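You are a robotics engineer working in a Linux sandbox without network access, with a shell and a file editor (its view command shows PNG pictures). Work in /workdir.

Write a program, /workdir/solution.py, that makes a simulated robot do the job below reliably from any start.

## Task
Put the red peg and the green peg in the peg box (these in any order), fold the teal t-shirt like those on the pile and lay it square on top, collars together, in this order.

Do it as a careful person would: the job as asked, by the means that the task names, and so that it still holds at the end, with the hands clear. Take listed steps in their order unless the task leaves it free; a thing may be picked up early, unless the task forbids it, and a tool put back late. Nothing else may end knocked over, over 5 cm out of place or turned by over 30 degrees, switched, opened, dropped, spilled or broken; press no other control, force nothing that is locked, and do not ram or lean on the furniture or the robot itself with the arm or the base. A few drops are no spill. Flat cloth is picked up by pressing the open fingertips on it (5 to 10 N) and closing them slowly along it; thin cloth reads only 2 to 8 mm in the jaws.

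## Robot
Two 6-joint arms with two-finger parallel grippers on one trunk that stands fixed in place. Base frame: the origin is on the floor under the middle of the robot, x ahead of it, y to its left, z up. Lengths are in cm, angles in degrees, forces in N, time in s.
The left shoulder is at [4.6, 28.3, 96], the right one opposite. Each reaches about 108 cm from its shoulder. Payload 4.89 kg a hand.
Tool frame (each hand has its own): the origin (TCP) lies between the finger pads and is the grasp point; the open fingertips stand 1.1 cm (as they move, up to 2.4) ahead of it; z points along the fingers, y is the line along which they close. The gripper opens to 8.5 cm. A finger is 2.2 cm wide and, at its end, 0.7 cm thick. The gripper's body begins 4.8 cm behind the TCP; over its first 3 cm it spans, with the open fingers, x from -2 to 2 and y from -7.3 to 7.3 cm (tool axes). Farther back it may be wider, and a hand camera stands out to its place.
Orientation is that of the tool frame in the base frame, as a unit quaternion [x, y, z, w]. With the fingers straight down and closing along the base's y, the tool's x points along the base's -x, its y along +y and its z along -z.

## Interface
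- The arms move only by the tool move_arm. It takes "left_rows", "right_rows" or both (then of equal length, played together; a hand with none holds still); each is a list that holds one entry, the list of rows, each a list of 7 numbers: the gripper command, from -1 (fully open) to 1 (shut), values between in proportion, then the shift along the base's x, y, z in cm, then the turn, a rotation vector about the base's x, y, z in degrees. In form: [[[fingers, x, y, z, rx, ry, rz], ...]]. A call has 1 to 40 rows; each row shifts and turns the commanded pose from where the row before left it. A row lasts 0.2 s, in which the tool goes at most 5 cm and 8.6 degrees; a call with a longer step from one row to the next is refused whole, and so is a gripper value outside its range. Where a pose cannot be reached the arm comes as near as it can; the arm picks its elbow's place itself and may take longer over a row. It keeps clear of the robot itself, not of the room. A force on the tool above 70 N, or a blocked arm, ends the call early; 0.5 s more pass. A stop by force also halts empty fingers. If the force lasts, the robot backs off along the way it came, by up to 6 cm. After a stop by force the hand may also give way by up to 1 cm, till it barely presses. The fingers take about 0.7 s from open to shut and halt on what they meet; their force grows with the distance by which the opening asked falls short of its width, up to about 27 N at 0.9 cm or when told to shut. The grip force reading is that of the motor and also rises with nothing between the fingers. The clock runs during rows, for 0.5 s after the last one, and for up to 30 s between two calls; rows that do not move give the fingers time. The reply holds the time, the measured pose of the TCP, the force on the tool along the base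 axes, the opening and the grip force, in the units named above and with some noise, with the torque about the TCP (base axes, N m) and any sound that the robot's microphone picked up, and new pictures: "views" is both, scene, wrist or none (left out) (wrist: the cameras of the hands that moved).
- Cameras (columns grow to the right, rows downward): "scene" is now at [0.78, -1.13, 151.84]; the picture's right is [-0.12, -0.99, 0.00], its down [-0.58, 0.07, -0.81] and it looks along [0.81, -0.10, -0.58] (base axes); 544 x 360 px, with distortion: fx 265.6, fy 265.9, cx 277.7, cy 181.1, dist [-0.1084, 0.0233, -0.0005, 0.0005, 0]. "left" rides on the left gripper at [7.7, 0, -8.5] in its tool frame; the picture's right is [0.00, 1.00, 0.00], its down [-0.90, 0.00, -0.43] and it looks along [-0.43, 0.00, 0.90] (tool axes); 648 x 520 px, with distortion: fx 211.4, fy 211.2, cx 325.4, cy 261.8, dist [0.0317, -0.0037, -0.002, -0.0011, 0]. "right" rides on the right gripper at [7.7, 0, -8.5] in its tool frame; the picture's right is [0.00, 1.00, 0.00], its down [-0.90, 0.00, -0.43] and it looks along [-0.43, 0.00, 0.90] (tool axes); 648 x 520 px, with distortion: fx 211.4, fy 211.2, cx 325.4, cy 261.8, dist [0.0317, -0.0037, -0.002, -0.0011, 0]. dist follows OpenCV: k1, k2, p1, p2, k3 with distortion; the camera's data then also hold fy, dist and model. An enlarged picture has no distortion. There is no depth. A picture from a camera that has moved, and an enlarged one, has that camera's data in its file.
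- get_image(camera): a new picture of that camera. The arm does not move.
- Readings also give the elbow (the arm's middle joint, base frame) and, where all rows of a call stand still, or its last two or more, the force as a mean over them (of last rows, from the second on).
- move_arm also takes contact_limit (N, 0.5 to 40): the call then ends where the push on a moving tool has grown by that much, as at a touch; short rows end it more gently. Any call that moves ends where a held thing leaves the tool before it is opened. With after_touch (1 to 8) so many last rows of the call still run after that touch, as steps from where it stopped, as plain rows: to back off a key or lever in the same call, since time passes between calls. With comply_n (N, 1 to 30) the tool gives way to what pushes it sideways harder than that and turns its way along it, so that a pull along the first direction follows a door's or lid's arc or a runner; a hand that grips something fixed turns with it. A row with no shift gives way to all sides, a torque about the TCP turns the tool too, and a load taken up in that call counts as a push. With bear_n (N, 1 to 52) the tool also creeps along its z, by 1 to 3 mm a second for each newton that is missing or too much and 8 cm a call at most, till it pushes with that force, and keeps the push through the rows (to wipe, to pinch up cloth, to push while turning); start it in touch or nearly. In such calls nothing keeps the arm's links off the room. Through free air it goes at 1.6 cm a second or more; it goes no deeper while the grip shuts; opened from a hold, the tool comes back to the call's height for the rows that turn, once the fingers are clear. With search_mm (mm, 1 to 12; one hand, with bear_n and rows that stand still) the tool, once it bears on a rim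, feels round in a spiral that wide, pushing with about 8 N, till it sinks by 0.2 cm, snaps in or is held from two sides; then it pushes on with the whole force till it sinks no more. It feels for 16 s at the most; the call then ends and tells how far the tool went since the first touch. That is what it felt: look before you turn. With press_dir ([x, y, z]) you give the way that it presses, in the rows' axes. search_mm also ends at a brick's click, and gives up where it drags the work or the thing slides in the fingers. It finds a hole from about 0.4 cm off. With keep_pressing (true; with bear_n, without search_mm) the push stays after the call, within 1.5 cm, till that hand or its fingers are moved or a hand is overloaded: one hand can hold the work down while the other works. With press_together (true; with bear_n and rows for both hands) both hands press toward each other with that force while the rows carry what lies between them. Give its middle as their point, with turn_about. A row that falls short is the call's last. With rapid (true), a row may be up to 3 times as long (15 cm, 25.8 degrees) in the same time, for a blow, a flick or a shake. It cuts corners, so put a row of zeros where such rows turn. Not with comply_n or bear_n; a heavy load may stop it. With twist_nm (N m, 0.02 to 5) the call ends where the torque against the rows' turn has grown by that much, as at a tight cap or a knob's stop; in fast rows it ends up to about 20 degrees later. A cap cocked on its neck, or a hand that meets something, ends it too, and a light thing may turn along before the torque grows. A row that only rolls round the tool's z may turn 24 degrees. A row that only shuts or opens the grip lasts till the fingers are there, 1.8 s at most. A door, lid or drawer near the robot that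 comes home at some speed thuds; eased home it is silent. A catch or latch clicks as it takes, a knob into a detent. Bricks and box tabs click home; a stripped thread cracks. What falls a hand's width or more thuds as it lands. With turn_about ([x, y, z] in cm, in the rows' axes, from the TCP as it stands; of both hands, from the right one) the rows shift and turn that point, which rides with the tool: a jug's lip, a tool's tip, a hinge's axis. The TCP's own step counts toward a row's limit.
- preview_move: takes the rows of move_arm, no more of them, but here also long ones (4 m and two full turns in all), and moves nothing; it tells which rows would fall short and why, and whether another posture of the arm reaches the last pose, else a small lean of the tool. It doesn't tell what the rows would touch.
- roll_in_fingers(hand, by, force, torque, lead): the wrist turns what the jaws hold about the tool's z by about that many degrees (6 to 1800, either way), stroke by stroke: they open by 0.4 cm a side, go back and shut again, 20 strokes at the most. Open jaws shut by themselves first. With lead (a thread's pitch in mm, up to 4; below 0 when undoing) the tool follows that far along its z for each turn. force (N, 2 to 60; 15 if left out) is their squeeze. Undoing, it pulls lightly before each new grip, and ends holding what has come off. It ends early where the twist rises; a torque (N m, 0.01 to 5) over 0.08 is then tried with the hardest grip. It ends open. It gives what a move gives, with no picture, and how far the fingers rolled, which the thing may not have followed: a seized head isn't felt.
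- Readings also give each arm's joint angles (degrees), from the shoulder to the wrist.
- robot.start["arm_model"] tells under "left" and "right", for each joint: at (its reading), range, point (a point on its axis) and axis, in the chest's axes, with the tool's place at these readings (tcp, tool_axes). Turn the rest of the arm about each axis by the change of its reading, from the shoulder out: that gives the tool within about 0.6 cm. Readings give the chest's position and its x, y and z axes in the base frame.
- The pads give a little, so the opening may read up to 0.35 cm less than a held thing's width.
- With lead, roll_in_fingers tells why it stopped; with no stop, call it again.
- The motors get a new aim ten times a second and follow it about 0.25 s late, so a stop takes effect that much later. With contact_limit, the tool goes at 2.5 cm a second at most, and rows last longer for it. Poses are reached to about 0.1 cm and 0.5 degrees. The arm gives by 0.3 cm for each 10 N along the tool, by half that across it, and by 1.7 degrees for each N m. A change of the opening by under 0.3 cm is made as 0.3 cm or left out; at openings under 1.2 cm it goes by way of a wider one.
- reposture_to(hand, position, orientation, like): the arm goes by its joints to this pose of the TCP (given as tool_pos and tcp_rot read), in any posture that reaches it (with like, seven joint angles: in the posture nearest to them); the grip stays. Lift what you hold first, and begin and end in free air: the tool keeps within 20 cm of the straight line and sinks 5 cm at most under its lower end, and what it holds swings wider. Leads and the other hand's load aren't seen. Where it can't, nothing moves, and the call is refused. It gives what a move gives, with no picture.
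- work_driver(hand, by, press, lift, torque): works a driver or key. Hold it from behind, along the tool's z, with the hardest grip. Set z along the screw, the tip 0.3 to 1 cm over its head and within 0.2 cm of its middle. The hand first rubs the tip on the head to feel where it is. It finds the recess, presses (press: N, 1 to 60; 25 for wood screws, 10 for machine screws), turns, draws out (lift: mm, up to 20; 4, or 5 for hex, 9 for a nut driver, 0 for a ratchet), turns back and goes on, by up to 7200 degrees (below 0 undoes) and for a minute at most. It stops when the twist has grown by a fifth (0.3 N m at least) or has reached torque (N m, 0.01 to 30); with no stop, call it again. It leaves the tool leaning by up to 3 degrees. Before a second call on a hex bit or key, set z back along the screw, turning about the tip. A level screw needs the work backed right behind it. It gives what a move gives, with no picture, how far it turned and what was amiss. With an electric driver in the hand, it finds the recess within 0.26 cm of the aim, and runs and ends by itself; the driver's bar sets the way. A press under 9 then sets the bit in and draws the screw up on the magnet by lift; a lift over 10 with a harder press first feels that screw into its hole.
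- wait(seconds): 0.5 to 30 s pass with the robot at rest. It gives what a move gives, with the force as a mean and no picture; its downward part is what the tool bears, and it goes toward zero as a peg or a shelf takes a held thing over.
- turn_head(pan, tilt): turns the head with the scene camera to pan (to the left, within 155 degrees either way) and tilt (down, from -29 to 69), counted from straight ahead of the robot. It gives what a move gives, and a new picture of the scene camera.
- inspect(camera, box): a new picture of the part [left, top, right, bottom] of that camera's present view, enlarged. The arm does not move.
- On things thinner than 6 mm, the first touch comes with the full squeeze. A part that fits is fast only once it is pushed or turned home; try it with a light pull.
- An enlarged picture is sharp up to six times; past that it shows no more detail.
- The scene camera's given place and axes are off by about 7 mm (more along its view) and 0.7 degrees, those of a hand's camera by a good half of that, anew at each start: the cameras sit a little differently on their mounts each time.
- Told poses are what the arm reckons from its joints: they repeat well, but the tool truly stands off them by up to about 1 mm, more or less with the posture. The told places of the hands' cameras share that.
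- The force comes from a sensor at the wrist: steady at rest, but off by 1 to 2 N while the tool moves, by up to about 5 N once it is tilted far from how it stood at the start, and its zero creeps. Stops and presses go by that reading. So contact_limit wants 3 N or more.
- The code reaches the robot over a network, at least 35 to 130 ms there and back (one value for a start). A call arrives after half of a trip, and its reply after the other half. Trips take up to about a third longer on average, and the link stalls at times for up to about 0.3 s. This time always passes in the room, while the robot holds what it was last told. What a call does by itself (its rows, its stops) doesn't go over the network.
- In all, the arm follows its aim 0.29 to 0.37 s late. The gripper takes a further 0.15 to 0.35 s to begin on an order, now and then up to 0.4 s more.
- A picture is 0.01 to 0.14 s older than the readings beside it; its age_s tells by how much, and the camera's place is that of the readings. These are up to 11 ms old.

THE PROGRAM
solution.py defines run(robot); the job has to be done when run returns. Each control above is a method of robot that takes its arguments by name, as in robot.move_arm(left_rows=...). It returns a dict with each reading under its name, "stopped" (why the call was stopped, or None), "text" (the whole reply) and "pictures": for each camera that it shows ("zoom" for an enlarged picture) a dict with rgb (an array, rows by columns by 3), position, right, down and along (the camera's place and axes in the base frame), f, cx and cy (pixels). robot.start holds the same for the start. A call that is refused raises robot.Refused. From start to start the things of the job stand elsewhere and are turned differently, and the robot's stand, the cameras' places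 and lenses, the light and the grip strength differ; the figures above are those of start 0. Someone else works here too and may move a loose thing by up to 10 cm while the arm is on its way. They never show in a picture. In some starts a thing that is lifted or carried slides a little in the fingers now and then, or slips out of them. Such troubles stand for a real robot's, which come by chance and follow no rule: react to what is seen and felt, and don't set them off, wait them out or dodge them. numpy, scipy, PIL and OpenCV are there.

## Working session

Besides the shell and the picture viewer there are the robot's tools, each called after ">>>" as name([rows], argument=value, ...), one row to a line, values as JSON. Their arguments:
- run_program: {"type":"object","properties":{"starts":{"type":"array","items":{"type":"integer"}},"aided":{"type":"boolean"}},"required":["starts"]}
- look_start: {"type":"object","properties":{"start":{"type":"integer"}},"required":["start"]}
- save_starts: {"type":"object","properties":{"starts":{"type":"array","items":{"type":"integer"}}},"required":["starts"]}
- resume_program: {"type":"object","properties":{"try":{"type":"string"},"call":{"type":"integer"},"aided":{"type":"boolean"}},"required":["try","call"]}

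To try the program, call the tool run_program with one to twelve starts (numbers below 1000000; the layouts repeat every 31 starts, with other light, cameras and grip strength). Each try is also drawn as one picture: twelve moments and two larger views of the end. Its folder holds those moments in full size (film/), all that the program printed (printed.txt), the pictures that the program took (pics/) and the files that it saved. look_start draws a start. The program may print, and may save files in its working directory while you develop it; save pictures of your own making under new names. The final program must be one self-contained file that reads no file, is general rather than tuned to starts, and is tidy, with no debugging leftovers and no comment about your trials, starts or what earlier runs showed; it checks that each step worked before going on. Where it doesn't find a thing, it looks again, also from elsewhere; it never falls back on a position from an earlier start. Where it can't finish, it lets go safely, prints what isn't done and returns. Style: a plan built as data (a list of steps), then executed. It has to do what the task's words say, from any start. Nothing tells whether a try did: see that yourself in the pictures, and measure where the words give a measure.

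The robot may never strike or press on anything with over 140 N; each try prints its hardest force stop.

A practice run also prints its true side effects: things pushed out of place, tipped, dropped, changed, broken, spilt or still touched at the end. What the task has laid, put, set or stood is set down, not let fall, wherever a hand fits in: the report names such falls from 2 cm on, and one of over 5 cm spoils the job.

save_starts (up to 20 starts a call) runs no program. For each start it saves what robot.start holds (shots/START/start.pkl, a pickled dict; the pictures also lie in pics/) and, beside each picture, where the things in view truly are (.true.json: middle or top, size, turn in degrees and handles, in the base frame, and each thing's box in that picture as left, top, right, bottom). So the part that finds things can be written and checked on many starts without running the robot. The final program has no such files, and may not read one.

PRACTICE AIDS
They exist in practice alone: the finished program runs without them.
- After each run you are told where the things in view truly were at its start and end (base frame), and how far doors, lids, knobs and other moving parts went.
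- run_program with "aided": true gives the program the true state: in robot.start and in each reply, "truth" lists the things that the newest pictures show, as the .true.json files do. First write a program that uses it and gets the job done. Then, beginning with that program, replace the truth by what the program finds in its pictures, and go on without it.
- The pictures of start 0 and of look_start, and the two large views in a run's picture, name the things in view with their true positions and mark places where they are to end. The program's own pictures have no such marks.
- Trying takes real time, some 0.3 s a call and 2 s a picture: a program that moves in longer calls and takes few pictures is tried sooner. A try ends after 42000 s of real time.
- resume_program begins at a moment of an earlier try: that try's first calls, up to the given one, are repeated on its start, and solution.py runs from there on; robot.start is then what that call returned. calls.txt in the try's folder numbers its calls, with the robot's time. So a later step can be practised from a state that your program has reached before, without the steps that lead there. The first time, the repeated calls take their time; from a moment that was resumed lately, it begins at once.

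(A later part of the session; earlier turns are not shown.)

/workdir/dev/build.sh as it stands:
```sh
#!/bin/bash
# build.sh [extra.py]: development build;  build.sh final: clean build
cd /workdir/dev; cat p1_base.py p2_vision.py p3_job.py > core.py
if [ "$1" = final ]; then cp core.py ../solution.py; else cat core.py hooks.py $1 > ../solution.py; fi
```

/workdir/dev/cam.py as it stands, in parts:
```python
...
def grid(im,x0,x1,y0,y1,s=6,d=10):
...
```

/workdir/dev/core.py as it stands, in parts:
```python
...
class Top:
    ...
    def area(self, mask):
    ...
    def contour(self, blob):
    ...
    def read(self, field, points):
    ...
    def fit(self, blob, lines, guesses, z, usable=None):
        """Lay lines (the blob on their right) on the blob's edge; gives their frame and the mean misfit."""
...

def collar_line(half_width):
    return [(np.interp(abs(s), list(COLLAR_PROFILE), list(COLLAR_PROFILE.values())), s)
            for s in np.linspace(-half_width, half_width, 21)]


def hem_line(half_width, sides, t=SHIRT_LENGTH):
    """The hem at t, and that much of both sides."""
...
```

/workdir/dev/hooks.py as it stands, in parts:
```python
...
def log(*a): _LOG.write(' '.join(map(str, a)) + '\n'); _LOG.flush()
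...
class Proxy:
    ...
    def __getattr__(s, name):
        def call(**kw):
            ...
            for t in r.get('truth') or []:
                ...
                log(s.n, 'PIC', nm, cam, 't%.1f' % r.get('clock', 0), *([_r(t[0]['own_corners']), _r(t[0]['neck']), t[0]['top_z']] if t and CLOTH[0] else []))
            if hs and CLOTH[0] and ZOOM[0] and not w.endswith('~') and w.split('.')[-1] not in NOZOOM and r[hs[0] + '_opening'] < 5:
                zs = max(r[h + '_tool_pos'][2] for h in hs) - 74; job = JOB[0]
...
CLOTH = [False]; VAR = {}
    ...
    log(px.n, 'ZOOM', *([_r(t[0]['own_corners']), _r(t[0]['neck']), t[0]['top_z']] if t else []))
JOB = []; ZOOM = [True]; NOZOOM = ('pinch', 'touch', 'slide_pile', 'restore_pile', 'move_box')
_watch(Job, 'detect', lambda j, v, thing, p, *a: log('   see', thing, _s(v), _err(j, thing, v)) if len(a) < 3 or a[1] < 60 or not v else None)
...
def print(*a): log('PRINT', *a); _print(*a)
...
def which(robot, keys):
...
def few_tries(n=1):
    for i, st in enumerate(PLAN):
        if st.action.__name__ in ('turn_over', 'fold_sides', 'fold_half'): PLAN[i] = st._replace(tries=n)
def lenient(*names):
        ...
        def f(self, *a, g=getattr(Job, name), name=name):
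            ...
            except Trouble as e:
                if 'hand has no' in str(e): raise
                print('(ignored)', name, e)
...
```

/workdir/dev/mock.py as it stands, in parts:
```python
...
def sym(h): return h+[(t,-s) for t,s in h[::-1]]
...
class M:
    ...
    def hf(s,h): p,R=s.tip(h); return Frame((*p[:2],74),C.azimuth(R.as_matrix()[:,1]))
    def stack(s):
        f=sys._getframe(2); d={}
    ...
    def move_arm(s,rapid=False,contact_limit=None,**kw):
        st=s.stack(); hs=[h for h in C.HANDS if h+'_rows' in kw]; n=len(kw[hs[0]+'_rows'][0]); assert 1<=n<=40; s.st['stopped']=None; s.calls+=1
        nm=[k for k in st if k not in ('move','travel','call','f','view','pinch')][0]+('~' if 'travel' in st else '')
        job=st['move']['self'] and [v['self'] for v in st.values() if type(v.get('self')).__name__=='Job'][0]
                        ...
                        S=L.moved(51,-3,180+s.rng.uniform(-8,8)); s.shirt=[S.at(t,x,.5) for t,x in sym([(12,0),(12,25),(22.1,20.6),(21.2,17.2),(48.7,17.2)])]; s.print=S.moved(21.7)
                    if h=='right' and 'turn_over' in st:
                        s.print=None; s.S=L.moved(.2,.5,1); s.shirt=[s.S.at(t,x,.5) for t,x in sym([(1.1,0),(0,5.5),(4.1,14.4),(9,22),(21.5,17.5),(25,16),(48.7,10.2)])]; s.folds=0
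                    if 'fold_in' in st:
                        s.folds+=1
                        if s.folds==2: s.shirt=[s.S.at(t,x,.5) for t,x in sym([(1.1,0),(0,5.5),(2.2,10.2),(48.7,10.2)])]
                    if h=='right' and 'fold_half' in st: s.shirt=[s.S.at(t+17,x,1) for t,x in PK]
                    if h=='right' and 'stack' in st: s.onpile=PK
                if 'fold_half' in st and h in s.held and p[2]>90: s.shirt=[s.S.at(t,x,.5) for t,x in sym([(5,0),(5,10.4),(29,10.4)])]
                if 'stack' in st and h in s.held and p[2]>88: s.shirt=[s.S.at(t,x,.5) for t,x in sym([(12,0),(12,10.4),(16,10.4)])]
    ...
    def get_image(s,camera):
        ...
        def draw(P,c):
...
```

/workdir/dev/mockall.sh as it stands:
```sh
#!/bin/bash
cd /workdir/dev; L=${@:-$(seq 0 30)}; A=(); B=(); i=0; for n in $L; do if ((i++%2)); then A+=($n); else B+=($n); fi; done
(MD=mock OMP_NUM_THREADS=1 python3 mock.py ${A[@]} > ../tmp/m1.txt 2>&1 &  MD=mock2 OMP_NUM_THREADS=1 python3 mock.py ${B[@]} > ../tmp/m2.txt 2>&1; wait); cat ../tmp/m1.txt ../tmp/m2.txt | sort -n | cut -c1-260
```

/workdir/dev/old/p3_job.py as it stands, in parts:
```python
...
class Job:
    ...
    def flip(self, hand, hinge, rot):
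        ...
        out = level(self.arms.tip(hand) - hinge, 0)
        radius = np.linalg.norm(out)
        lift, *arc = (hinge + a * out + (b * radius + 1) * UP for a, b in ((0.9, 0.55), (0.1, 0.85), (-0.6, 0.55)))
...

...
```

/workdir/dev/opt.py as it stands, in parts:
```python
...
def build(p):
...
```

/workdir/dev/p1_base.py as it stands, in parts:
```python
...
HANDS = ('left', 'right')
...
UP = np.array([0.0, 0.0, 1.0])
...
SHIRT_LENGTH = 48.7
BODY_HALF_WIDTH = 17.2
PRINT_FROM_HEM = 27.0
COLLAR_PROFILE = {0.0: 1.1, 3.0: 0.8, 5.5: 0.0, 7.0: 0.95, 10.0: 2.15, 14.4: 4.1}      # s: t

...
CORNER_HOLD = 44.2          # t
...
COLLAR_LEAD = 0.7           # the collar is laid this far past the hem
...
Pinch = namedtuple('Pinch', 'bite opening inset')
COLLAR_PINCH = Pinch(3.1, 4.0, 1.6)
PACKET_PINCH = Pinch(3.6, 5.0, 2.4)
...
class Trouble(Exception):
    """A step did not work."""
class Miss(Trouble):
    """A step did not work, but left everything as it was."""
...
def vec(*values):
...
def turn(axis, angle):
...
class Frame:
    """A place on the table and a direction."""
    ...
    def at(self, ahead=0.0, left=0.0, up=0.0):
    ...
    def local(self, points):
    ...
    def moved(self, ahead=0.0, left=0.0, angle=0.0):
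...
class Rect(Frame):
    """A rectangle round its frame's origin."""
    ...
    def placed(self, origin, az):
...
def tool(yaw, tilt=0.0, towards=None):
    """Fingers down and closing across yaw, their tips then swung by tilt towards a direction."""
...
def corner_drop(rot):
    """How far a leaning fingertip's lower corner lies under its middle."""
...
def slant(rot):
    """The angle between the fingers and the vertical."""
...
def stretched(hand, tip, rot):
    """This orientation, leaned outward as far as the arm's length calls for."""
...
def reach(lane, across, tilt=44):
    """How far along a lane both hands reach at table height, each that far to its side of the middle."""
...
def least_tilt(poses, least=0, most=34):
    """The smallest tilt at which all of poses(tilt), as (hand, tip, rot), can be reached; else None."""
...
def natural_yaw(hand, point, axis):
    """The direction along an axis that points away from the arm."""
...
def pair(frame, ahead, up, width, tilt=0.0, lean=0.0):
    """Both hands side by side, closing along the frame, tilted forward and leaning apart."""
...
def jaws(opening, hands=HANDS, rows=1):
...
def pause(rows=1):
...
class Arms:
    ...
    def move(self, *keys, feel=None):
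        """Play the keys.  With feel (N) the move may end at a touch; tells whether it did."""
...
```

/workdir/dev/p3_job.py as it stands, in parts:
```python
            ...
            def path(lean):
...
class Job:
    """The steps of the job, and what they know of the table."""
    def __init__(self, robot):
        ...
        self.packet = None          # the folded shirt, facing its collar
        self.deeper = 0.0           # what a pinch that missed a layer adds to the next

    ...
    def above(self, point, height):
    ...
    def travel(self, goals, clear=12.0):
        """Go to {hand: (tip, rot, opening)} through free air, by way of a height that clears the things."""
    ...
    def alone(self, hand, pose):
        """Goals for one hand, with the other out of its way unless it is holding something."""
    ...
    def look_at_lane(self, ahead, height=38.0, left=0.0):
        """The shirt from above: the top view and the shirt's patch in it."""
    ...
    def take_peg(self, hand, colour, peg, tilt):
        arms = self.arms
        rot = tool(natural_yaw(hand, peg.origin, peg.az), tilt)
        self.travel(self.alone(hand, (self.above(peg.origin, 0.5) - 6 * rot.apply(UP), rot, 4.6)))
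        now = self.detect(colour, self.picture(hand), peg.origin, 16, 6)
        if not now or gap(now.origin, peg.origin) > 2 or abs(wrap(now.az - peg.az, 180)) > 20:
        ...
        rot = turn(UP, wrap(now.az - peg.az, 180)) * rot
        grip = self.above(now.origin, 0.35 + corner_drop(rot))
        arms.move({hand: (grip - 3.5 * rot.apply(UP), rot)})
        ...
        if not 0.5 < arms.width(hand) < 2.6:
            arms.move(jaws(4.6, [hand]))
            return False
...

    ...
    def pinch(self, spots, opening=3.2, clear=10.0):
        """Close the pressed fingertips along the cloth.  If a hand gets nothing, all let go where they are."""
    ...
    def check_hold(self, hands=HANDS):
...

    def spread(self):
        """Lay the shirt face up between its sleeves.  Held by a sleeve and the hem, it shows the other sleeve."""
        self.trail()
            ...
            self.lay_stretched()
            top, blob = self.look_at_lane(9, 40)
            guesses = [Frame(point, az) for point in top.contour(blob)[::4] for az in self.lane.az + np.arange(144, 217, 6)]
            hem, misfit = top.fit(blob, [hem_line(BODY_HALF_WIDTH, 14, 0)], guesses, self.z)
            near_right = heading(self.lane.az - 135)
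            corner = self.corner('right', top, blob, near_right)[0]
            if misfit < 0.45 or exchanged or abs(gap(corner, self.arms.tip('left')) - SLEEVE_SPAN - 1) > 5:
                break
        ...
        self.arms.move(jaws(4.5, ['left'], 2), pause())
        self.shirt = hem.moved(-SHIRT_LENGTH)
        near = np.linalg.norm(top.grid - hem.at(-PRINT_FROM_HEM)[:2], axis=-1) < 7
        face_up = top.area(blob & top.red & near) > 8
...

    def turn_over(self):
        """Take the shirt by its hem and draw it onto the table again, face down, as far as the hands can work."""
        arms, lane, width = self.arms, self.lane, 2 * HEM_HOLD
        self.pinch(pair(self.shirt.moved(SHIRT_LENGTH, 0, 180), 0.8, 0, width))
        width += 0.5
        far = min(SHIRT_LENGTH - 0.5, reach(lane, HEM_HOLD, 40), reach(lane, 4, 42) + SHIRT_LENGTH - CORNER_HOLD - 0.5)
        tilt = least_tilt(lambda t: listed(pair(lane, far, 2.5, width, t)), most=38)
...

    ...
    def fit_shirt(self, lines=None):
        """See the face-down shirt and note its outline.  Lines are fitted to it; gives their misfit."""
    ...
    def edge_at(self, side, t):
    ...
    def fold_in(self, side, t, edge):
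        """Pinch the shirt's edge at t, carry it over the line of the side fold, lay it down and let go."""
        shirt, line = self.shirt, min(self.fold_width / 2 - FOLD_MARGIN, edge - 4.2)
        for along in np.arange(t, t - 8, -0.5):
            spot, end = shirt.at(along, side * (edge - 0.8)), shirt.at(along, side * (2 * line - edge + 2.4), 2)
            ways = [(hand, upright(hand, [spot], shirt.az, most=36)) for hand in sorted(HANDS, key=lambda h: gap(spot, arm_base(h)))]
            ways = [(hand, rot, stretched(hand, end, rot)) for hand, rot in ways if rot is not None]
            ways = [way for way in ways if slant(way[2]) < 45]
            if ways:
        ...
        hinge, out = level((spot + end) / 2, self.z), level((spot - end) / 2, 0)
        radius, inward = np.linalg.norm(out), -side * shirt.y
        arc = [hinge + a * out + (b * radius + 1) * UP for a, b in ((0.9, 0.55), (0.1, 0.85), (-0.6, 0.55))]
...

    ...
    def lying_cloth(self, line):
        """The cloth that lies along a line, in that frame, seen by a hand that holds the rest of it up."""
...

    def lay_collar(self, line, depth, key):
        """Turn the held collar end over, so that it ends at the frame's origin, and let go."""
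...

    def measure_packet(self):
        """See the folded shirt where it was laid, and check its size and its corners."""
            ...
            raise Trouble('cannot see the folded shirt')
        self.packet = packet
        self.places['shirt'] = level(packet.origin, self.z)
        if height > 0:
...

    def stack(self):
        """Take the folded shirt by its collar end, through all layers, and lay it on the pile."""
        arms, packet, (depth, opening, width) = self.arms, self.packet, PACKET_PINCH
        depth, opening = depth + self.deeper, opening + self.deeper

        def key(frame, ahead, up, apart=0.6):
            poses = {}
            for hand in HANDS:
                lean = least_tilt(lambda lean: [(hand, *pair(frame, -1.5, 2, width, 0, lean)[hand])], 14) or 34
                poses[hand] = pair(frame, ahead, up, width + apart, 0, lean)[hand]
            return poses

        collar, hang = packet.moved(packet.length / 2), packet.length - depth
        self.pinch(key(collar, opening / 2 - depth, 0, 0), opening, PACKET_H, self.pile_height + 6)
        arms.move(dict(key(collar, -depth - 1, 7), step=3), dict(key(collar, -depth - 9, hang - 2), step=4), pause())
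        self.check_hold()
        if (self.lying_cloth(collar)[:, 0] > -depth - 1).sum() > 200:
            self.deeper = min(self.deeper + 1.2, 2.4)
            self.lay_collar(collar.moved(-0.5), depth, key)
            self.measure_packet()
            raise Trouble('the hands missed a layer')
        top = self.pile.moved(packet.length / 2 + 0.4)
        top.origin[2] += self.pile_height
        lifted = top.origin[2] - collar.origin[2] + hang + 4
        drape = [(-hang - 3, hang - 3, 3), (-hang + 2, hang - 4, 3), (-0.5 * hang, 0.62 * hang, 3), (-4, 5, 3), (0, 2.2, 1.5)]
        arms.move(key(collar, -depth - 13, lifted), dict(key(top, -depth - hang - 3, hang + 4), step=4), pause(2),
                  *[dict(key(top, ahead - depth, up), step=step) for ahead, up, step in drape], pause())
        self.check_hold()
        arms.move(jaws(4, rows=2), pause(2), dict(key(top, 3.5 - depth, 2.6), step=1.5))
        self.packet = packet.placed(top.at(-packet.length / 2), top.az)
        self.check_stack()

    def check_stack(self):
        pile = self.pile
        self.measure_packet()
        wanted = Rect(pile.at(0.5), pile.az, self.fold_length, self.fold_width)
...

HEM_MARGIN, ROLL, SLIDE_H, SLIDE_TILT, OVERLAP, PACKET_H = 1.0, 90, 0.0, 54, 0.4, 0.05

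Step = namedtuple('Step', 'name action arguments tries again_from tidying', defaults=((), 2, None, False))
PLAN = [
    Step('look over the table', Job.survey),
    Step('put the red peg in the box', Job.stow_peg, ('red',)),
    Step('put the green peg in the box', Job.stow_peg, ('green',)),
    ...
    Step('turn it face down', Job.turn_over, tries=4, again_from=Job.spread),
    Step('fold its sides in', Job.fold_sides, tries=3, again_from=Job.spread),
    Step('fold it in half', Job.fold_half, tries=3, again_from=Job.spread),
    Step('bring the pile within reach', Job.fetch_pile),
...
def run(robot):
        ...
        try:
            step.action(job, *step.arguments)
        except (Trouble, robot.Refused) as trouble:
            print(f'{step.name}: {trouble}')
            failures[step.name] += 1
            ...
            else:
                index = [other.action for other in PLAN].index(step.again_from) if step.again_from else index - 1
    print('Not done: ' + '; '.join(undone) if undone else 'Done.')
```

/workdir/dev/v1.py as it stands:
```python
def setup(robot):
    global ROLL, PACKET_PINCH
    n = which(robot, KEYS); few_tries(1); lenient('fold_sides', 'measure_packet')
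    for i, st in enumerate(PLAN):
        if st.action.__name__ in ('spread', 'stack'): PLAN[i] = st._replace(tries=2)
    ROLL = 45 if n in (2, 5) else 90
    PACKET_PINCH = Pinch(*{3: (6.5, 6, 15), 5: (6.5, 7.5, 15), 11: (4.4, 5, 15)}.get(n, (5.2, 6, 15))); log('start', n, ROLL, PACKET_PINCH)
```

```bash
cd /workdir/dev; python3 - <<'E'
j=open('p3_job.py').read()
a=j.index('    def lay_collar'); z=j.index('    def measure_packet')
j=j[:a]+'''    def release(self, end, key):
        """Open the hands over the cloth's held end, so that it falls forward, and stroke it flat."""
        self.check_hold()
        self.arms.move(dict({hand: (*pose, RELEASE[0]) for hand, pose in key(end, RELEASE[1], 2.4).items()}, rows=3), pause(2))
        self.arms.move(dict(key(end, RELEASE[2], RELEASE[3]), step=1.5))

    def lay_collar(self, end, free, key):
        """Carry the held collar end over onto the hem, till the hands are at this frame, and let go."""
        arc = [dict(key(end, (a - 1) * free, b * free + 1.5), step=step)
               for a, b, step in ((0.05, 0.85, 4.9), (0.6, 0.62, 4.9), (0.9, 0.22, 4.9), (1.0, 0.05, 2))]
        self.arms.move(*arc, pause())
        self.release(end, key)

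    def fold_half(self):
        """Draw the strip nearer by its collar end, and turn that end over onto the hem."""
        half = self.fold_width / 2 - 0.6
        self.fit_shirt([collar_line(half), hem_line(half, SHIRT_LENGTH - 3)])
        strip, (bite, opening, inset) = self.shirt, COLLAR_PINCH
        left, right = (np.clip(self.edge_at(side, 5), half - 2, half + 1) for side in (1, -1))
        width = left + right - 2 * inset
        depth = collar_depth(width / 2) + bite + self.deeper
        self.pinch(pair(strip.moved(0, (left - right) / 2), depth - opening / 2, 0, width, 0, 14), opening)

        def key(frame, ahead, up):
            return pair(frame, ahead, up, width + 0.6, 0, 14)

        edge = strip.moved(-self.lane.local(strip.origin)[0])
        self.arms.move(dict(key(edge, 6, 8), step=3), dict(key(edge, -1, 15), step=3), dict(key(edge, -5, 18), step=2), pause())
        self.check_hold()
        hem = edge.moved(SHIRT_LENGTH - 19.5)
        points = self.lying_cloth(hem)
        ends = [points[np.abs(points[:, 1] - left) < 0.6, 0].max(initial=-6) for left in range(-6, 7, 2)]
        hem = hem.moved(np.clip(np.median(ends), -6, 6))
        self.lay_collar(hem.moved(COLLAR_LEAD - depth), self.fold_length - depth - 0.5, key)
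        self.packet = Rect(hem.at(-self.fold_length / 2), hem.az, self.fold_length, self.fold_width)
        self.measure_packet()

'''+j[z:]
j=j.replace('''        self.packet = packet
        self.places['shirt']''','''        self.packet, self.outline = packet, packet.local(top.grid[blob])
        self.places['shirt']''')
a=j.index('    def stack(self)'); z=j.index('    def check_stack')
j=j[:a]+'''    def stack(self):
        """Take the folded shirt by its collar end, through all layers, and lay it on the pile."""
        self.measure_packet()
        arms, packet, (bite, opening, inset) = self.arms, self.packet, PACKET_PINCH
        left, right = (self.edge_at(side, packet.length / 2 - bite) for side in (1, -1))
        middle, width = np.clip((left - right) / 2, -1.5, 1.5), np.clip(left + right - 2 * inset, 13, 18)
        far = np.mean([self.outline[np.abs(self.outline[:, 1] - middle - side * width / 2) < 1.1, 0].max(initial=0)
                       for side in (1, -1)])
        bite, opening = bite + self.deeper, opening + self.deeper
        hang = packet.length / 2 + far - bite

        def key(frame, ahead, up, apart=0.6):
            poses = {}
            for hand in HANDS:
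                lean = least_tilt(lambda lean: [(hand, *pair(frame, 3, 2, width, 0, lean)[hand])], 14) or 34
                poses[hand] = pair(frame, ahead, up, width + apart, 0, lean)[hand]
            return poses

        grip = packet.moved(far - bite, middle)
        self.pinch(key(grip, opening / 2, 0, 0), opening, self.pile_height + 6)
        arms.move(dict(key(grip, -1, 7), step=3), dict(key(grip, -9, hang - 2), step=4), pause())
        self.check_hold()
        if (self.lying_cloth(grip)[:, 0] > -1).sum() > 200:
            self.lay_collar(grip, hang - 0.5, key)
            raise Miss('the hands missed a layer')
        top = self.pile.moved(far - bite + 0.6, middle)
        top.origin[2] += self.pile_height
        drape = [(-hang - 3, hang - 3, 3), (-hang + 2, hang - 4, 3), (-0.5 * hang, 0.62 * hang, 3), (-4, 5, 3), (0, 2.2, 1.5)]
        arms.move(key(grip, -13, top.origin[2] - grip.origin[2] + hang + 4), dict(key(top, -hang - 3, hang + 4), step=4), pause(2),
                  *[dict(key(top, ahead, up), step=step) for ahead, up, step in drape], pause())
        self.release(top, key)
        self.packet = packet.placed(top.at(bite - far, -middle), top.az)
        self.check_stack()

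'''+j[z:]
j=j.replace('HEM_MARGIN, ROLL, SLIDE_H, SLIDE_TILT, OVERLAP, PACKET_H = 1.0, 90, 0.0, 54, 0.4, 0.05','RELEASE = (7.0, 2.5, 6.5, 2.0)')
j=j.replace('''    Step('fold its sides in', Job.fold_sides, tries=3, again_from=Job.spread),
''','''    Step('turn the corners of its hem in', Job.fold_hem_corners, tries=3, again_from=Job.spread),
    Step('slide it fully onto the table', Job.slide_on, tries=3, again_from=Job.spread),
    Step('turn its sleeves in', Job.fold_sleeves, tries=3, again_from=Job.spread),
''')
j=j.replace('''            step.action(job, *step.arguments)
        except''','''            step.action(job, *step.arguments)
            job.deeper = 0.0
        except''')
j=j.replace('''            else:
                index = [other.action for other in PLAN].index(step.again_from) if step.again_from else index - 1
''','''            elif isinstance(trouble, Miss) or not step.again_from:
                index -= 1
                job.deeper = min(job.deeper + 0.8 * isinstance(trouble, Miss), 1.6)
            else:
                index = [other.action for other in PLAN].index(step.again_from)
''')
j=j.replace('''    def spread(self):
        """Lay''','''    def see_hem(self):
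        """The view of the lane, and the hem's frame if it lies free and flat on the robot's side."""
        top, blob = self.look_at_lane(9, 40)
        guesses = [Frame(point, az) for point in top.contour(blob)[::4] for az in self.lane.az + np.arange(144, 217, 6)]
        hem, misfit = top.fit(blob, [hem_line(BODY_HALF_WIDTH, 14, 0)], guesses, self.z)
        return top, blob, hem if misfit < 0.45 else None

    def spread(self):
        """Lay''')
j=j.replace('''            top, blob = self.look_at_lane(9, 40)
            guesses = [Frame(point, az) for point in top.contour(blob)[::4] for az in self.lane.az + np.arange(144, 217, 6)]
            hem, misfit = top.fit(blob, [hem_line(BODY_HALF_WIDTH, 14, 0)], guesses, self.z)
            near_right''','''            top, blob, hem = self.see_hem()
            near_right''').replace("if misfit < 0.45 or exchanged or","if hem or exchanged or")
a=j.index("        self.shirt = hem.moved(-SHIRT_LENGTH)\n"); z=j.index('    def turn_over')
j=j[:a]+'''        face_up = top.area(blob & top.red) > 15
        self.first_side = 1 if face_up else -1
        if not (hem and face_up):
            raise Trouble('the shirt does not lie flat and face up')

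'''+j[z:]
j=j.replace('''        self.pinch(pair(self.shirt.moved(SHIRT_LENGTH, 0, 180), 0.8, 0, width))
''','''        hem = self.see_hem()[2]
        if hem is None:
            raise Trouble('the hem does not lie free')
        self.pinch(pair(hem.moved(0, 0, 180), 0.8 + self.deeper, 0, width))
''')
j=j.replace("        self.deeper = 0.0           # what a pinch that missed a layer adds to the next","        self.deeper = 0.0           # what a pinch that missed adds to the next")
# pegs beside the pile
j=j.replace('''        rot = tool(natural_yaw(hand, peg.origin, peg.az), tilt)
        self.travel(self.alone(hand, (self.above(peg.origin, 0.5) - 6 * rot.apply(UP), rot, 4.6)))
''','''        rot, opening = tool(natural_yaw(hand, peg.origin, peg.az), tilt), 4.6
        ahead, left = peg.local(self.places.get('pile', peg.at(0, 99)))
        if np.hypot(ahead, left) < 22:
            rot, opening = turn(peg.x, np.copysign(12, left)) * rot, 3.4
        self.travel(self.alone(hand, (self.above(peg.origin, 0.5) - 6 * rot.apply(UP), rot, opening)))
''').replace("grip = self.above(now.origin, 0.35 + corner_drop(rot))","grip = self.above(now.origin, 0.35 + corner_drop(rot) + 0.4 * opening * abs(rot.as_matrix()[2, 1]))").replace("arms.move(jaws(4.6, [hand]))","arms.move(jaws(opening, [hand]))")
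open('p3_job.py','w').write(j)
v=open('p2_vision.py').read()
v=v.replace('''def collar_line(half_width):
    return [(np.interp(abs(s), list(COLLAR_PROFILE), list(COLLAR_PROFILE.values())), s)
            for s in np.linspace(-half_width, half_width, 21)]
''','''def collar_depth(s):
    return np.interp(abs(s), list(COLLAR_PROFILE), list(COLLAR_PROFILE.values()))


def collar_line(half_width):
    return [(collar_depth(s), s) for s in np.linspace(-half_width, half_width, 21)]
''')
open('p2_vision.py','w').write(v)
b=open('p1_base.py').read().replace("PRINT_FROM_HEM = 27.0\n","")
open('p1_base.py','w').write(b)
E
python3 - <<'E'
import sys; sys.path.insert(0,'/workdir/dev')
import os; os.chdir('/workdir/dev'); os.system('./build.sh')
import core as C, numpy as np
peg=C.Frame((0,0,0),0)
r=C.turn(peg.x,12)*C.tool(0); print('pile at +y; finger dir',r.apply(C.UP))
E
grep -n "green\|take_peg" ../runs/014_start3/log.txt | head -20; grep -n "see pile" ../runs/014_start3/log.txt | head -3
```

```text
pile at +y; finger dir [ 0.          0.20791169 -0.9781476 ]
5:   see green None 
15:13 PIC 013_take_peg left t0.0
17:14 stow_peg.take_peg n1 t21.3 r58 l[77.0,51.4,80.0] F[1.0,-0.0,0.0] o4.64  
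18:15 stow_peg.take_peg n8 t23.6 r64 l[77.0,51.3,76.5] F[1.0,0.0,0.0] o4.64  
19:16 stow_peg.take_peg n3 t24.9 r68 l[77.0,51.2,76.9] F[0.0,0.0,0.0] o1.39  
30:STEP put the green peg in the box call 25
34:   see green F([82.2,1.4],167) err [0.2,0.4] 0 tilt 0 z 74.8
35:31 PIC 031_take_peg left t0.0
36:   see green F([82.3,0.8],167) err [0.3,-0.2] -0 tilt 0 z 74.8
37:32 stow_peg.take_peg n1 t43.0 r131 l[82.3,0.8,80.0] F[1.0,-0.0,1.0] o4.61  
38:33 stow_peg.take_peg n7 t44.8 r138 l[82.3,0.8,77.9] F[0.0,0.0,0.0] o4.61 stopped in row 6 (left hand): the force on the tool changed by as much as was asked; the commanded p 
42:   see green F([82.1,0.9],167) err [0.1,-0.1] -0 tilt 0 z 74.8
43:39 PIC 039_take_peg left t0.0
44:   see green F([82.3,0.8],166) err [0.3,-0.2] -1 tilt 0 z 74.8
45:40 stow_peg.take_peg n1 t52.4 r163 l[82.3,0.9,80.0] F[0.0,0.0,1.0] o4.64  
46:41 stow_peg.take_peg n7 t54.3 r170 l[82.4,0.8,77.8] F[-0.0,1.0,2.0] o4.61 stopped in row 7 (left hand): the force on the tool changed by as much as was asked; the commanded p 
50:   see green F([82.1,0.9],166) err [0.1,-0.1] -1 tilt 0 z 74.8
51:47 PIC 047_take_peg left t0.0
52:   see green F([82.4,0.9],167) err [0.4,-0.1] -0 tilt 0 z 74.8
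53:48 stow_peg.take_peg n1 t61.7 r193 l[82.4,0.9,80.0] F[1.0,-0.0,0.0] o4.61  
145:   see pile R([87.1,-16.4],-24,23.4x21.5) err [0.1,0.4] -2 tilt 0 z 79.2
147:   see pile R([87.0,-16.4],-23,23.5x21.5) err [0.0,0.4] -1 tilt 0 z 79.2
```

```bash
cd /workdir/dev; python3 - <<'E'
j=open('p3_job.py').read()
j=j.replace('''        face_up = top.area(blob & top.red) > 15
''','''        chest = True if hem is None else np.linalg.norm(top.grid - hem.at(-PRINT_FROM_HEM)[:2], axis=-1) < 7
        face_up = top.area(blob & top.red & chest) > 8
''')
open('p3_job.py','w').write(j)
b=open('p1_base.py').read().replace("BODY_HALF_WIDTH = 17.2\n","BODY_HALF_WIDTH = 17.2\nPRINT_FROM_HEM = 27.0\n")
open('p1_base.py','w').write(b)
m=open('mock.py').read()
a=m.index("                    if h=='right' and 'turn_over' in st:"); z=m.index("                    if h=='right' and 'fold_half' in st")
m=m[:a]+'''                    if h=='right' and 'turn_over' in st:
                        s.print=None; s.S=L.moved(L.local(p)[0]+1-48.7,.5,1); s.form=[(1.1,0),(0,5.5),(4.1,14.4),(9,22),(21.5,17.5),(48.7,17.2)]; s.draw(); s.folds=0
                    if 'fold_in' in st:
                        s.folds+=1
                        if s.folds==2: s.form=[(1.1,0),(0,5.5),(4.1,14.4),(9,22),(21.5,17.5),(25,16),(44,10.2),(48.7,10.2)]; s.draw()
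                        if s.folds==4: s.form=[(1.1,0),(0,5.5),(2.2,10.2),(48.7,10.2)]; s.draw()
'''+m[z:]
m=m.replace("    def stack(s):","    def draw(s): s.shirt=[s.S.at(t,x,.5) for t,x in sym(s.form)]\n    def stack(s):")
m=m.replace("                if 'fold_half' in st and h in s.held and p[2]>90","""                if 'slide_on' in st and 'press' not in st and 'travel' not in st and h=='left': s.S=Frame(s.S.origin+vec(r[1],r[2],0),s.S.az); s.draw()
                if 'press' in st and 'travel' not in st: s.st[h+'_wrist_force']=[0,0,7.]
                else: s.st[h+'_wrist_force']=[0,0,0.]
                th=np.radians(C.slant(R)); w1=p[2]+26.6*np.cos(th)-10*np.sin(th)-5.7
                if w1<81.2: s.worst[nm+':wrist']=min(s.worst.get(nm+':wrist',99),round(w1-74,1))
                if 'fold_half' in st and h in s.held and p[2]>90""")
m=m.replace("('move','travel','call','f','view','pinch')","('move','travel','call','f','view','pinch','press')")
open('mock.py','w').write(m)
h=open('hooks.py').read()
h=h.replace("            if hs and CLOTH[0] and ZOOM[0]","""            if hs and ((w.split('.')[-1] in ('release', 'lay_collar', 'stack')) or w in ('stack.pinch', 'fold_half.pinch')):
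                for cam in HANDS:
                    s.n += 1; pickle.dump(s.r.get_image(camera=cam)['pictures'][cam], open('%03d_h%s_%s.pkl' % (s.n, cam[0], w.split('.')[-1]), 'wb'))
            if hs and CLOTH[0] and ZOOM[0]""")
h=h.replace("NOZOOM = ('pinch',","NOZOOM = ('pinch', 'press',").replace("('turn_over', 'fold_sides', 'fold_half')","('turn_over', 'fold_hem_corners', 'slide_on', 'fold_sleeves', 'fold_half')")
h=h.replace("if 'hand has no' in str(e): raise","if 'hand has no' in str(e) or isinstance(e, Miss): raise")
open('hooks.py','w').write(h)
open('v1.py','w').write('''def setup(robot):
    global PACKET_PINCH, COLLAR_PINCH
    n = which(robot, KEYS); lenient('fold_sleeves', 'fold_hem_corners', 'measure_packet', 'check_stack')
    for i, st in enumerate(PLAN):
        if st.again_from: PLAN[i] = st._replace(tries=2, again_from=None)
        if st.action.__name__ in ('spread', 'stack'): PLAN[i] = st._replace(tries=3)
    PACKET_PINCH = Pinch(*{0: (3.0, 4.2, 2.4), 3: (3.0, 4.2, 2.4), 2: (4.3, 5.6, 2.4), 5: (4.3, 5.6, 2.4)}.get(n, (3.6, 5.0, 2.4)))
    COLLAR_PINCH = Pinch(*((2.6, 3.4, 1.6) if n in (0, 2, 4) else (3.2, 4.0, 1.6))); log('start', n, COLLAR_PINCH, PACKET_PINCH)
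''')
E
cat k.py v1.py > x.py; ./build.sh x.py; time ./mockall.sh
```

```text
0 t313 c130 F([67.5,3.7],-0) 36.70 (2 Done.| {'fold_in:cam': 3.8, 'fold_in:wrist': 7.0} [0.0, 0.5]
1 t312 c130 F([67.5,3.7],-0) 36.70 (2 Done.| {'fold_in:cam': 3.2, 'fold_in:wrist': 5.7} [0.0, 0.3]
2 t258 c108 F([57.7,15.0],0) 41.20 (2 Done.| {} [0.0, 1.2]
3 t261 c108 F([62.6,11.1],0) 38.20 (2 Done.| {'fold_in:cam': 3.1, 'fold_in:wrist': 5.5} [0.0, 1.1]
4 t247 c102 F([57.7,-5.5],-0) 45.70 ( Done.| {} [0.0, 0.6]
5 t305 c130 F([62.5,-0.3],0) 43.20 (2 Done.| {'fold_in:cam': 3.7, 'fold_in:wrist': 7.0} [0.0, 0.5]
6 t308 c130 F([62.5,-0.3],0) 43.20 (2 Done.| {'fold_in:cam': 3.7, 'fold_in:wrist': 7.0} [0.0, 0.7]
7 t304 c127 F([67.5,3.7],-0) 36.70 (2 Done.| {'fold_in:cam': 2.9, 'fold_in:wrist': 5.2} [0.0, 0.2]
8 t240 c99 F([57.6,7.4],-0) 45.20 (2 Done.| {'fold_in:cam': 3.3, 'fold_in:wrist': 5.8} [0.0, 0.7]
9 t263 c108 F([67.5,4.2],0) 36.70 (24 Done.| {'fold_in:cam': 3.4, 'fold_in:wrist': 6.2} [0.0, 0.5]
10 t262 c108 F([62.5,0.3],-0) 43.20 (2 Done.| {'fold_in:cam': 3.1, 'fold_in:wrist': 5.6} [0.0, 0.2]
11 t296 c119 F([62.6,-4.0],0) 41.70 (2 Done.| {} [0.0, 0.2]
12 t260 c108 F([62.6,10.1],0) 38.70 (2 Done.| {'fold_in:cam': 2.7, 'fold_in:wrist': 4.5} [0.0, 0.8]
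13 t295 c119 F([62.6,-5.0],0) 41.20 (2 Done.| {} [0.0, 0.6]
14 t315 c130 F([67.5,3.7],-0) 36.70 (2 Done.| {'fold_in:cam': 3.2, 'fold_in:wrist': 5.7} [0.0, 0.5]
15 t295 c120 F([67.5,3.7],-0) 36.70 (2 Done.| {'fold_in:cam': 3.8, 'fold_in:wrist': 7.0} [0.0, 0.3]
16 t256 c107 F([57.6,9.2],0) 44.20 (24 Done.| {'fold_in:cam': 3.3, 'fold_in:wrist': 5.9} [0.0, 0.8]
17 t251 c104 F([57.6,9.2],0) 44.20 (24 Done.| {'fold_in:cam': 3.3, 'fold_in:wrist': 5.9} [0.0, 0.3]
18 t257 c106 F([62.6,0.5],0) 43.20 (24 Done.| {} [0.0, 0.9]
19 t298 c122 F([62.6,-6.0],0) 40.70 (2 Done.| {'fold_in:cam': 3.9, 'fold_in:wrist': 7.1} [0.0, 0.3]
20 t246 c102 F([57.6,7.4],-0) 45.20 (2 Done.| {'fold_in:cam': 3.3, 'fold_in:wrist': 5.8} [0.0, 0.5]
21 t255 c107 F([57.6,9.2],0) 44.20 (24 Done.| {'fold_in:cam': 3.3, 'fold_in:wrist': 5.9} [0.0, 0.3]
22 t247 c147 [] put the red peg in the box: the red peg does not get into the box|put the red peg in the box: the red peg does not get into the bo {} [0.0, 0.0]
23 t260 c108 F([62.6,0.5],0) 43.20 (24 Done.| {} [0.0, 0.6]
24 t259 c108 F([57.7,13.0],0) 42.20 (2 Done.| {} [0.0, 0.5]
25 t258 c108 F([57.7,15.0],0) 41.20 (2 Done.| {} [0.0, 0.4]
26 t267 c111 F([62.6,0.5],0) 43.20 (24 Done.| {} [0.0, 0.6]
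27 t261 c108 F([62.5,1.3],-0) 42.70 (2 Done.| {'fold_in:cam': 3.1, 'fold_in:wrist': 5.6} [0.0, 0.4]
28 t295 c119 F([62.6,-5.0],0) 41.20 (2 Done.| {} [0.0, 0.1]
29 t181 c78 F([48.4,33.0],45) 22.20 ( slide it fully onto the table: the shirt is out of reach|slide it fully onto the table: the shirt is out of reach|Not done: slide  {'lay_stretched:r': -14.7, 'look_at_lane~:r': -14.5, 'turn_over:l': -0.3} [0.0, 0.0]
30 t250 c104 F([57.6,9.2],0) 44.20 (24 Done.| {'fold_in:cam': 3.3, 'fold_in:wrist': 5.9} [0.0, 1.0]
real	3m15.970s
user	5m55.835s
sys	0m19.526s
```

```bash
cd /workdir/dev; python3 - <<'E'
j=open('p3_job.py').read()
j=j.replace("reach(lane, 4, 42) + SHIRT_LENGTH - CORNER_HOLD - 0.5","reach(lane, 2, 39) + SHIRT_LENGTH - CORNER_HOLD - 0.5")
j=j.replace("[(hand, rot, stretched(hand, end, rot)) for hand, rot in ways if rot is not None]","[(hand, rot, stretched(hand, end + 2 * inward - 0.5 * UP, rot)) for hand, rot in ways if rot is not None]").replace("slant(way[2]) < 45","slant(way[2]) < 42.5")
j=j.replace("""edge - 4.2)
""","""edge - 4.2)
        inward = -side * shirt.y
""").replace("radius, inward = np.linalg.norm(out), -side * shirt.y","radius = np.linalg.norm(out)")
open('p3_job.py','w').write(j)
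E
./build.sh x.py; ./mockall.sh 0 3 7 12 2 5; grep -A3 "fold_in (" ../tmp/mock/log.txt | cut -c1-150 | head -30
```

```text
0 t313 c130 F([67.5,3.7],-0) 36.70 (2 Done.| {} [0.0, 0.5]
2 t258 c108 F([57.7,15.0],0) 41.20 (2 Done.| {} [0.0, 1.2]
3 t262 c108 F([62.6,11.1],0) 38.20 (2 Done.| {} [0.0, 1.1]
5 t306 c130 F([62.5,-0.3],0) 43.20 (2 Done.| {} [0.0, 0.5]
7 t304 c127 F([67.5,3.7],-0) 36.70 (2 Done.| {} [0.0, 0.2]
12 t261 c108 F([62.6,10.1],0) 38.70 (2 Done.| {} [0.0, 0.8]
   fold_in (1,44.20,16.83)
106 pinch.press n4 t159.7 r6 l[103.0,17.0,76.6] F[0.0,0.0,7.0] o3.20  
107 fold_in.pinch n5 t161.4 r6 l[103.0,17.0,76.7] F[0.0,0.0,0.0] o0.25  
108 fold_hem_corners.fold_in n12 t164.5 r6 l[102.8,4.2,77.6] F[0.0,0.0,0.0] o3.50  
--
   fold_in (-1,44.20,16.93)
111 pinch.press n4 t169.5 r6 r[103.5,-15.2,76.6] F[0.0,0.0,7.0] o3.20  
112 fold_in.pinch n5 t171.2 r6 r[103.5,-15.2,76.7] F[0.0,0.0,0.0] o0.25  
113 fold_hem_corners.fold_in n12 t174.3 r6 r[102.8,-2.2,77.6] F[0.0,0.0,0.0] o3.50  
--
   fold_in (1,15.00,18.86)
124 pinch.press n4 t190.6 r7 l[78.6,19.0,76.3] F[0.0,0.0,7.0] o3.20  
125 fold_in.pinch n5 t192.3 r7 l[78.6,19.0,76.4] F[0.0,0.0,0.0] o0.25  
126 fold_sleeves.fold_in n13 t195.6 r7 l[78.6,1.9,77.4] F[0.0,0.0,0.0] o3.50  
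--
   fold_in (-1,15.00,19.89)
129 pinch.press n4 t200.4 r7 r[78.6,-18.2,76.3] F[0.0,0.0,7.0] o3.20  
130 fold_in.pinch n5 t202.1 r7 r[78.6,-18.2,76.4] F[0.0,0.0,0.0] o0.25  
131 fold_sleeves.fold_in n13 t205.4 r7 r[78.6,0.9,77.4] F[0.0,0.0,0.0] o3.50  
```

>>> run_program(starts=[0,2,3,4,5,11], aided=true)

```text
start 0: the program ran to its end; ended at 197 s after 122 calls; force stops 0; side effects: none; picture: runs/015_start0/film.png
truly, at the start (base frame, cm): red peg middle [80.5, 1.0, 74.8], turned -10.0 degrees; eid pegs top [92.2, 24.4, 74.4], turned -69.0 degrees; green peg middle [86.1, -34.1, 74.8], turned -9.0 degrees; teal t-shirt middle [91.5, -13.8, 76.6], its own corners (two of the hem, then the upper outer ends) [[86.0, -16.1, 74.6], [88.5, -11.5, 74.2], [92.4, -17.2, 74.1], [91.3, 0.8, 74.7]], the middle of its top edge [95.4, -10.0, 74.2], 20% lying open
truly, at the end (base frame, cm): red peg middle [91.0, 27.1, 75.2], turned 21.0 degrees; eid pegs top [92.0, 24.7, 74.4], turned -68.0 degrees; green peg middle [92.8, 23.5, 75.2], turned -158.0 degrees; teal t-shirt middle [98.5, -0.7, 74.8], its own corners (two of the hem, then the upper outer ends) [[73.1, 9.8, 75.0], [91.3, -7.1, 78.5], [110.1, -21.0, 74.7], [106.9, 25.8, 75.1]], the middle of its top edge [95.8, 1.0, 74.2], 59% lying open
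turn it face down: stopped in row 4 (left hand): the held thing left the tool; the commanded pose is now the measured one
turn it face down: the hem does not lie free
Not done: turn it face down; turn the corners of its hem in; slide it fully onto the table; turn its sleeves in; fold it in half; bring the pile within reach; lay the shirt on the pile

start 2: the program ran to its end; ended at 175 s after 109 calls; force stops 0; side effects: none; picture: runs/015_start2/film.png
truly, at the start (base frame, cm): red peg middle [73.5, 55.1, 74.8], turned 8.0 degrees; eid pegs top [88.4, 53.6, 74.4], turned -105.0 degrees; green peg middle [80.1, 4.3, 74.8], turned -38.0 degrees; teal t-shirt middle [81.5, 26.2, 76.6], its own corners (two of the hem, then the upper outer ends) [[76.0, 23.9, 74.6], [78.6, 28.5, 74.2], [82.4, 22.8, 74.1], [81.4, 40.8, 74.7]], the middle of its top edge [85.5, 30.0, 74.2], 20% lying open
truly, at the end (base frame, cm): red peg middle [88.8, 55.4, 75.2], turned -15.0 degrees; eid pegs top [88.4, 53.6, 74.4], turned -105.0 degrees; green peg middle [87.9, 51.5, 75.2], turned -15.0 degrees; teal t-shirt middle [73.6, 3.6, 75.0], its own corners (two of the hem, then the upper outer ends) [[95.9, -3.7, 75.1], [74.9, -19.3, 74.7], [65.8, -13.5, 74.9], [72.5, 24.7, 75.8]], the middle of its top edge [58.3, 13.2, 74.2], 57% lying open
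turn it face down: the shirt does not lie flat
turn it face down: the hem does not lie free
Not done: turn it face down; turn the corners of its hem in; slide it fully onto the table; turn its sleeves in; fold it in half; bring the pile within reach; lay the shirt on the pile

start 3: the program ran to its end; ended at 318 s after 191 calls; force stops 0; side effects: none; picture: runs/015_start3/film.png
truly, at the start (base frame, cm): red peg middle [76.7, 51.2, 74.8], turned 30.0 degrees; eid pegs top [91.2, 53.6, 74.4], turned -58.0 degrees; green peg middle [82.0, 1.0, 74.8], turned -13.0 degrees; teal t-shirt middle [86.5, 21.2, 76.6], its own corners (two of the hem, then the upper outer ends) [[81.0, 18.9, 74.6], [83.5, 23.5, 74.2], [87.4, 17.8, 74.1], [86.4, 35.8, 74.7]], the middle of its top edge [90.5, 25.0, 74.2], 20% lying open; folded t-shirt middle [86.8, -16.3, 79.2], turned -114.0 degrees
truly, at the end (base frame, cm): eid pegs top [91.2, 53.6, 74.4], turned -58.0 degrees; teal t-shirt middle [85.9, -12.2, 81.4], its own corners (two of the hem, then the upper outer ends) [[96.0, -17.5, 81.0], [82.9, -0.2, 74.2], [75.0, -23.6, 74.8], [86.4, -8.8, 83.5]], the middle of its top edge [96.1, -20.5, 80.4], 30% lying open
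(ignored) measure_packet the fold is not square
(ignored) measure_packet the fold is not square
(ignored) measure_packet the fold is not square
(ignored) check_stack the shirt is not square on the pile
Done.

start 4: the program ran to its end; ended at 305 s after 193 calls; force stops 0; side effects: none; picture: runs/015_start4/film.png
truly, at the start (base frame, cm): red peg middle [73.6, 16.5, 74.8], turned 45.0 degrees; eid pegs top [85.4, 28.5, 74.4], turned -108.0 degrees; green peg middle [71.9, -25.4, 74.8], turned -42.0 degrees; teal t-shirt middle [81.5, -3.8, 76.6], its own corners (two of the hem, then the upper outer ends) [[76.0, -6.1, 74.6], [78.5, -1.5, 74.2], [82.4, -7.2, 74.1], [81.3, 10.8, 74.7]], the middle of its top edge [85.4, 0.0, 74.2], 20% lying open; folded t-shirt middle [78.7, -43.7, 79.2], turned -87.0 degrees; folded t-shirt middle [80.0, -43.5, 77.1], turned -86.0 degrees; folded t-shirt middle [79.3, -43.2, 75.0], turned -89.0 degrees; peg box middle [85.4, 28.5, 75.7], turned -108.0 degrees
truly, at the end (base frame, cm): red peg middle [85.7, 30.2, 75.2], turned -18.0 degrees; eid pegs top [85.4, 28.5, 74.4], turned -108.0 degrees; green peg middle [84.0, 26.5, 75.2], turned -18.0 degrees; teal t-shirt middle [74.5, -42.6, 80.6], its own corners (two of the hem, then the upper outer ends) [[73.7, -37.9, 80.8], [85.2, -45.7, 80.3], [74.8, -48.5, 82.7], [72.8, -25.5, 74.1]], the middle of its top edge [88.3, -42.3, 80.4], 33% lying open; folded t-shirt middle [78.2, -43.3, 79.2], turned -92.0 degrees
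fold it in half: a hand caught no cloth
(ignored) measure_packet the fold is not square
(ignored) measure_packet the fold is not square
(ignored) measure_packet the fold is not square
(ignored) check_stack the shirt is not square on the pile
Done.

start 5: the program ran to its end; ended at 292 s after 166 calls; force stops 0; side effects: none; picture: runs/015_start5/film.png
truly, at the start (base frame, cm): red peg middle [84.4, 8.5, 74.8], turned 2.0 degrees; eid pegs top [82.0, 28.3, 74.4], turned -119.0 degrees; green peg middle [83.5, -24.6, 74.8], turned -19.0 degrees; teal t-shirt middle [86.5, -8.8, 76.6], its own corners (two of the hem, then the upper outer ends) [[81.0, -11.1, 74.6], [83.5, -6.5, 74.2], [87.4, -12.2, 74.1], [86.3, 5.8, 74.7]], the middle of its top edge [90.4, -5.0, 74.2], 20% lying open; peg box middle [82.0, 28.3, 75.7], turned -119.0 degrees; folded t-shirt middle [94.3, -47.8, 79.2], turned -67.0 degrees; folded t-shirt middle [95.3, -47.7, 77.1], turned -66.0 degrees
truly, at the end (base frame, cm): red peg middle [82.9, 29.9, 75.2], turned -28.0 degrees; eid pegs top [82.3, 28.2, 74.4], turned -119.0 degrees; green peg middle [81.3, 26.1, 75.2], turned 151.0 degrees; teal t-shirt middle [90.6, -1.0, 74.7], its own corners (two of the hem, then the upper outer ends) [[99.5, -21.9, 75.8], [77.6, -15.1, 74.2], [88.6, 23.4, 74.5], [71.9, -4.7, 74.2]], the middle of its top edge [90.7, 16.9, 74.6], 57% lying open
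spread the shirt: the shirt does not lie flat and face up
spread the shirt: the shirt does not lie flat and face up
spread the shirt: the shirt does not lie flat and face up
Not done: spread the shirt; turn it face down; turn the corners of its hem in; slide it fully onto the table; turn its sleeves in; fold it in half; bring the pile within reach; lay the shirt on the pile

start 11: the program ran to its end; ended at 358 s after 214 calls; force stops 0; side effects: none; picture: runs/015_start11/film.png
truly, at the start (base frame, cm): red peg middle [76.5, -8.1, 74.8], turned -7.0 degrees; eid pegs top [89.5, -0.8, 74.4], turned -83.0 degrees; green peg middle [73.0, -45.0, 74.8], turned -34.0 degrees; teal t-shirt middle [86.5, -28.8, 76.6], its own corners (two of the hem, then the upper outer ends) [[81.0, -31.1, 74.6], [83.5, -26.4, 74.2], [87.4, -32.2, 74.1], [86.3, -14.2, 74.7]], the middle of its top edge [90.4, -25.0, 74.2], 20% lying open
truly, at the end (base frame, cm): red peg middle [89.2, 0.0, 75.2], turned 7.0 degrees; eid pegs top [89.7, -1.5, 74.4], turned -84.0 degrees; green peg middle [89.7, -4.2, 75.2], turned 5.0 degrees; teal t-shirt middle [91.1, -56.1, 81.5], its own corners (two of the hem, then the upper outer ends) [[103.0, -53.9, 81.3], [103.2, -58.4, 81.3], [89.8, -57.2, 82.3], [88.6, -54.8, 80.8]], the middle of its top edge [102.5, -55.6, 81.0], 29% lying open
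(ignored) measure_packet the fold is not square
(ignored) measure_packet the fold is not square
(ignored) measure_packet the fold is not square
(ignored) check_stack the shirt is not square on the pile
Done.
```

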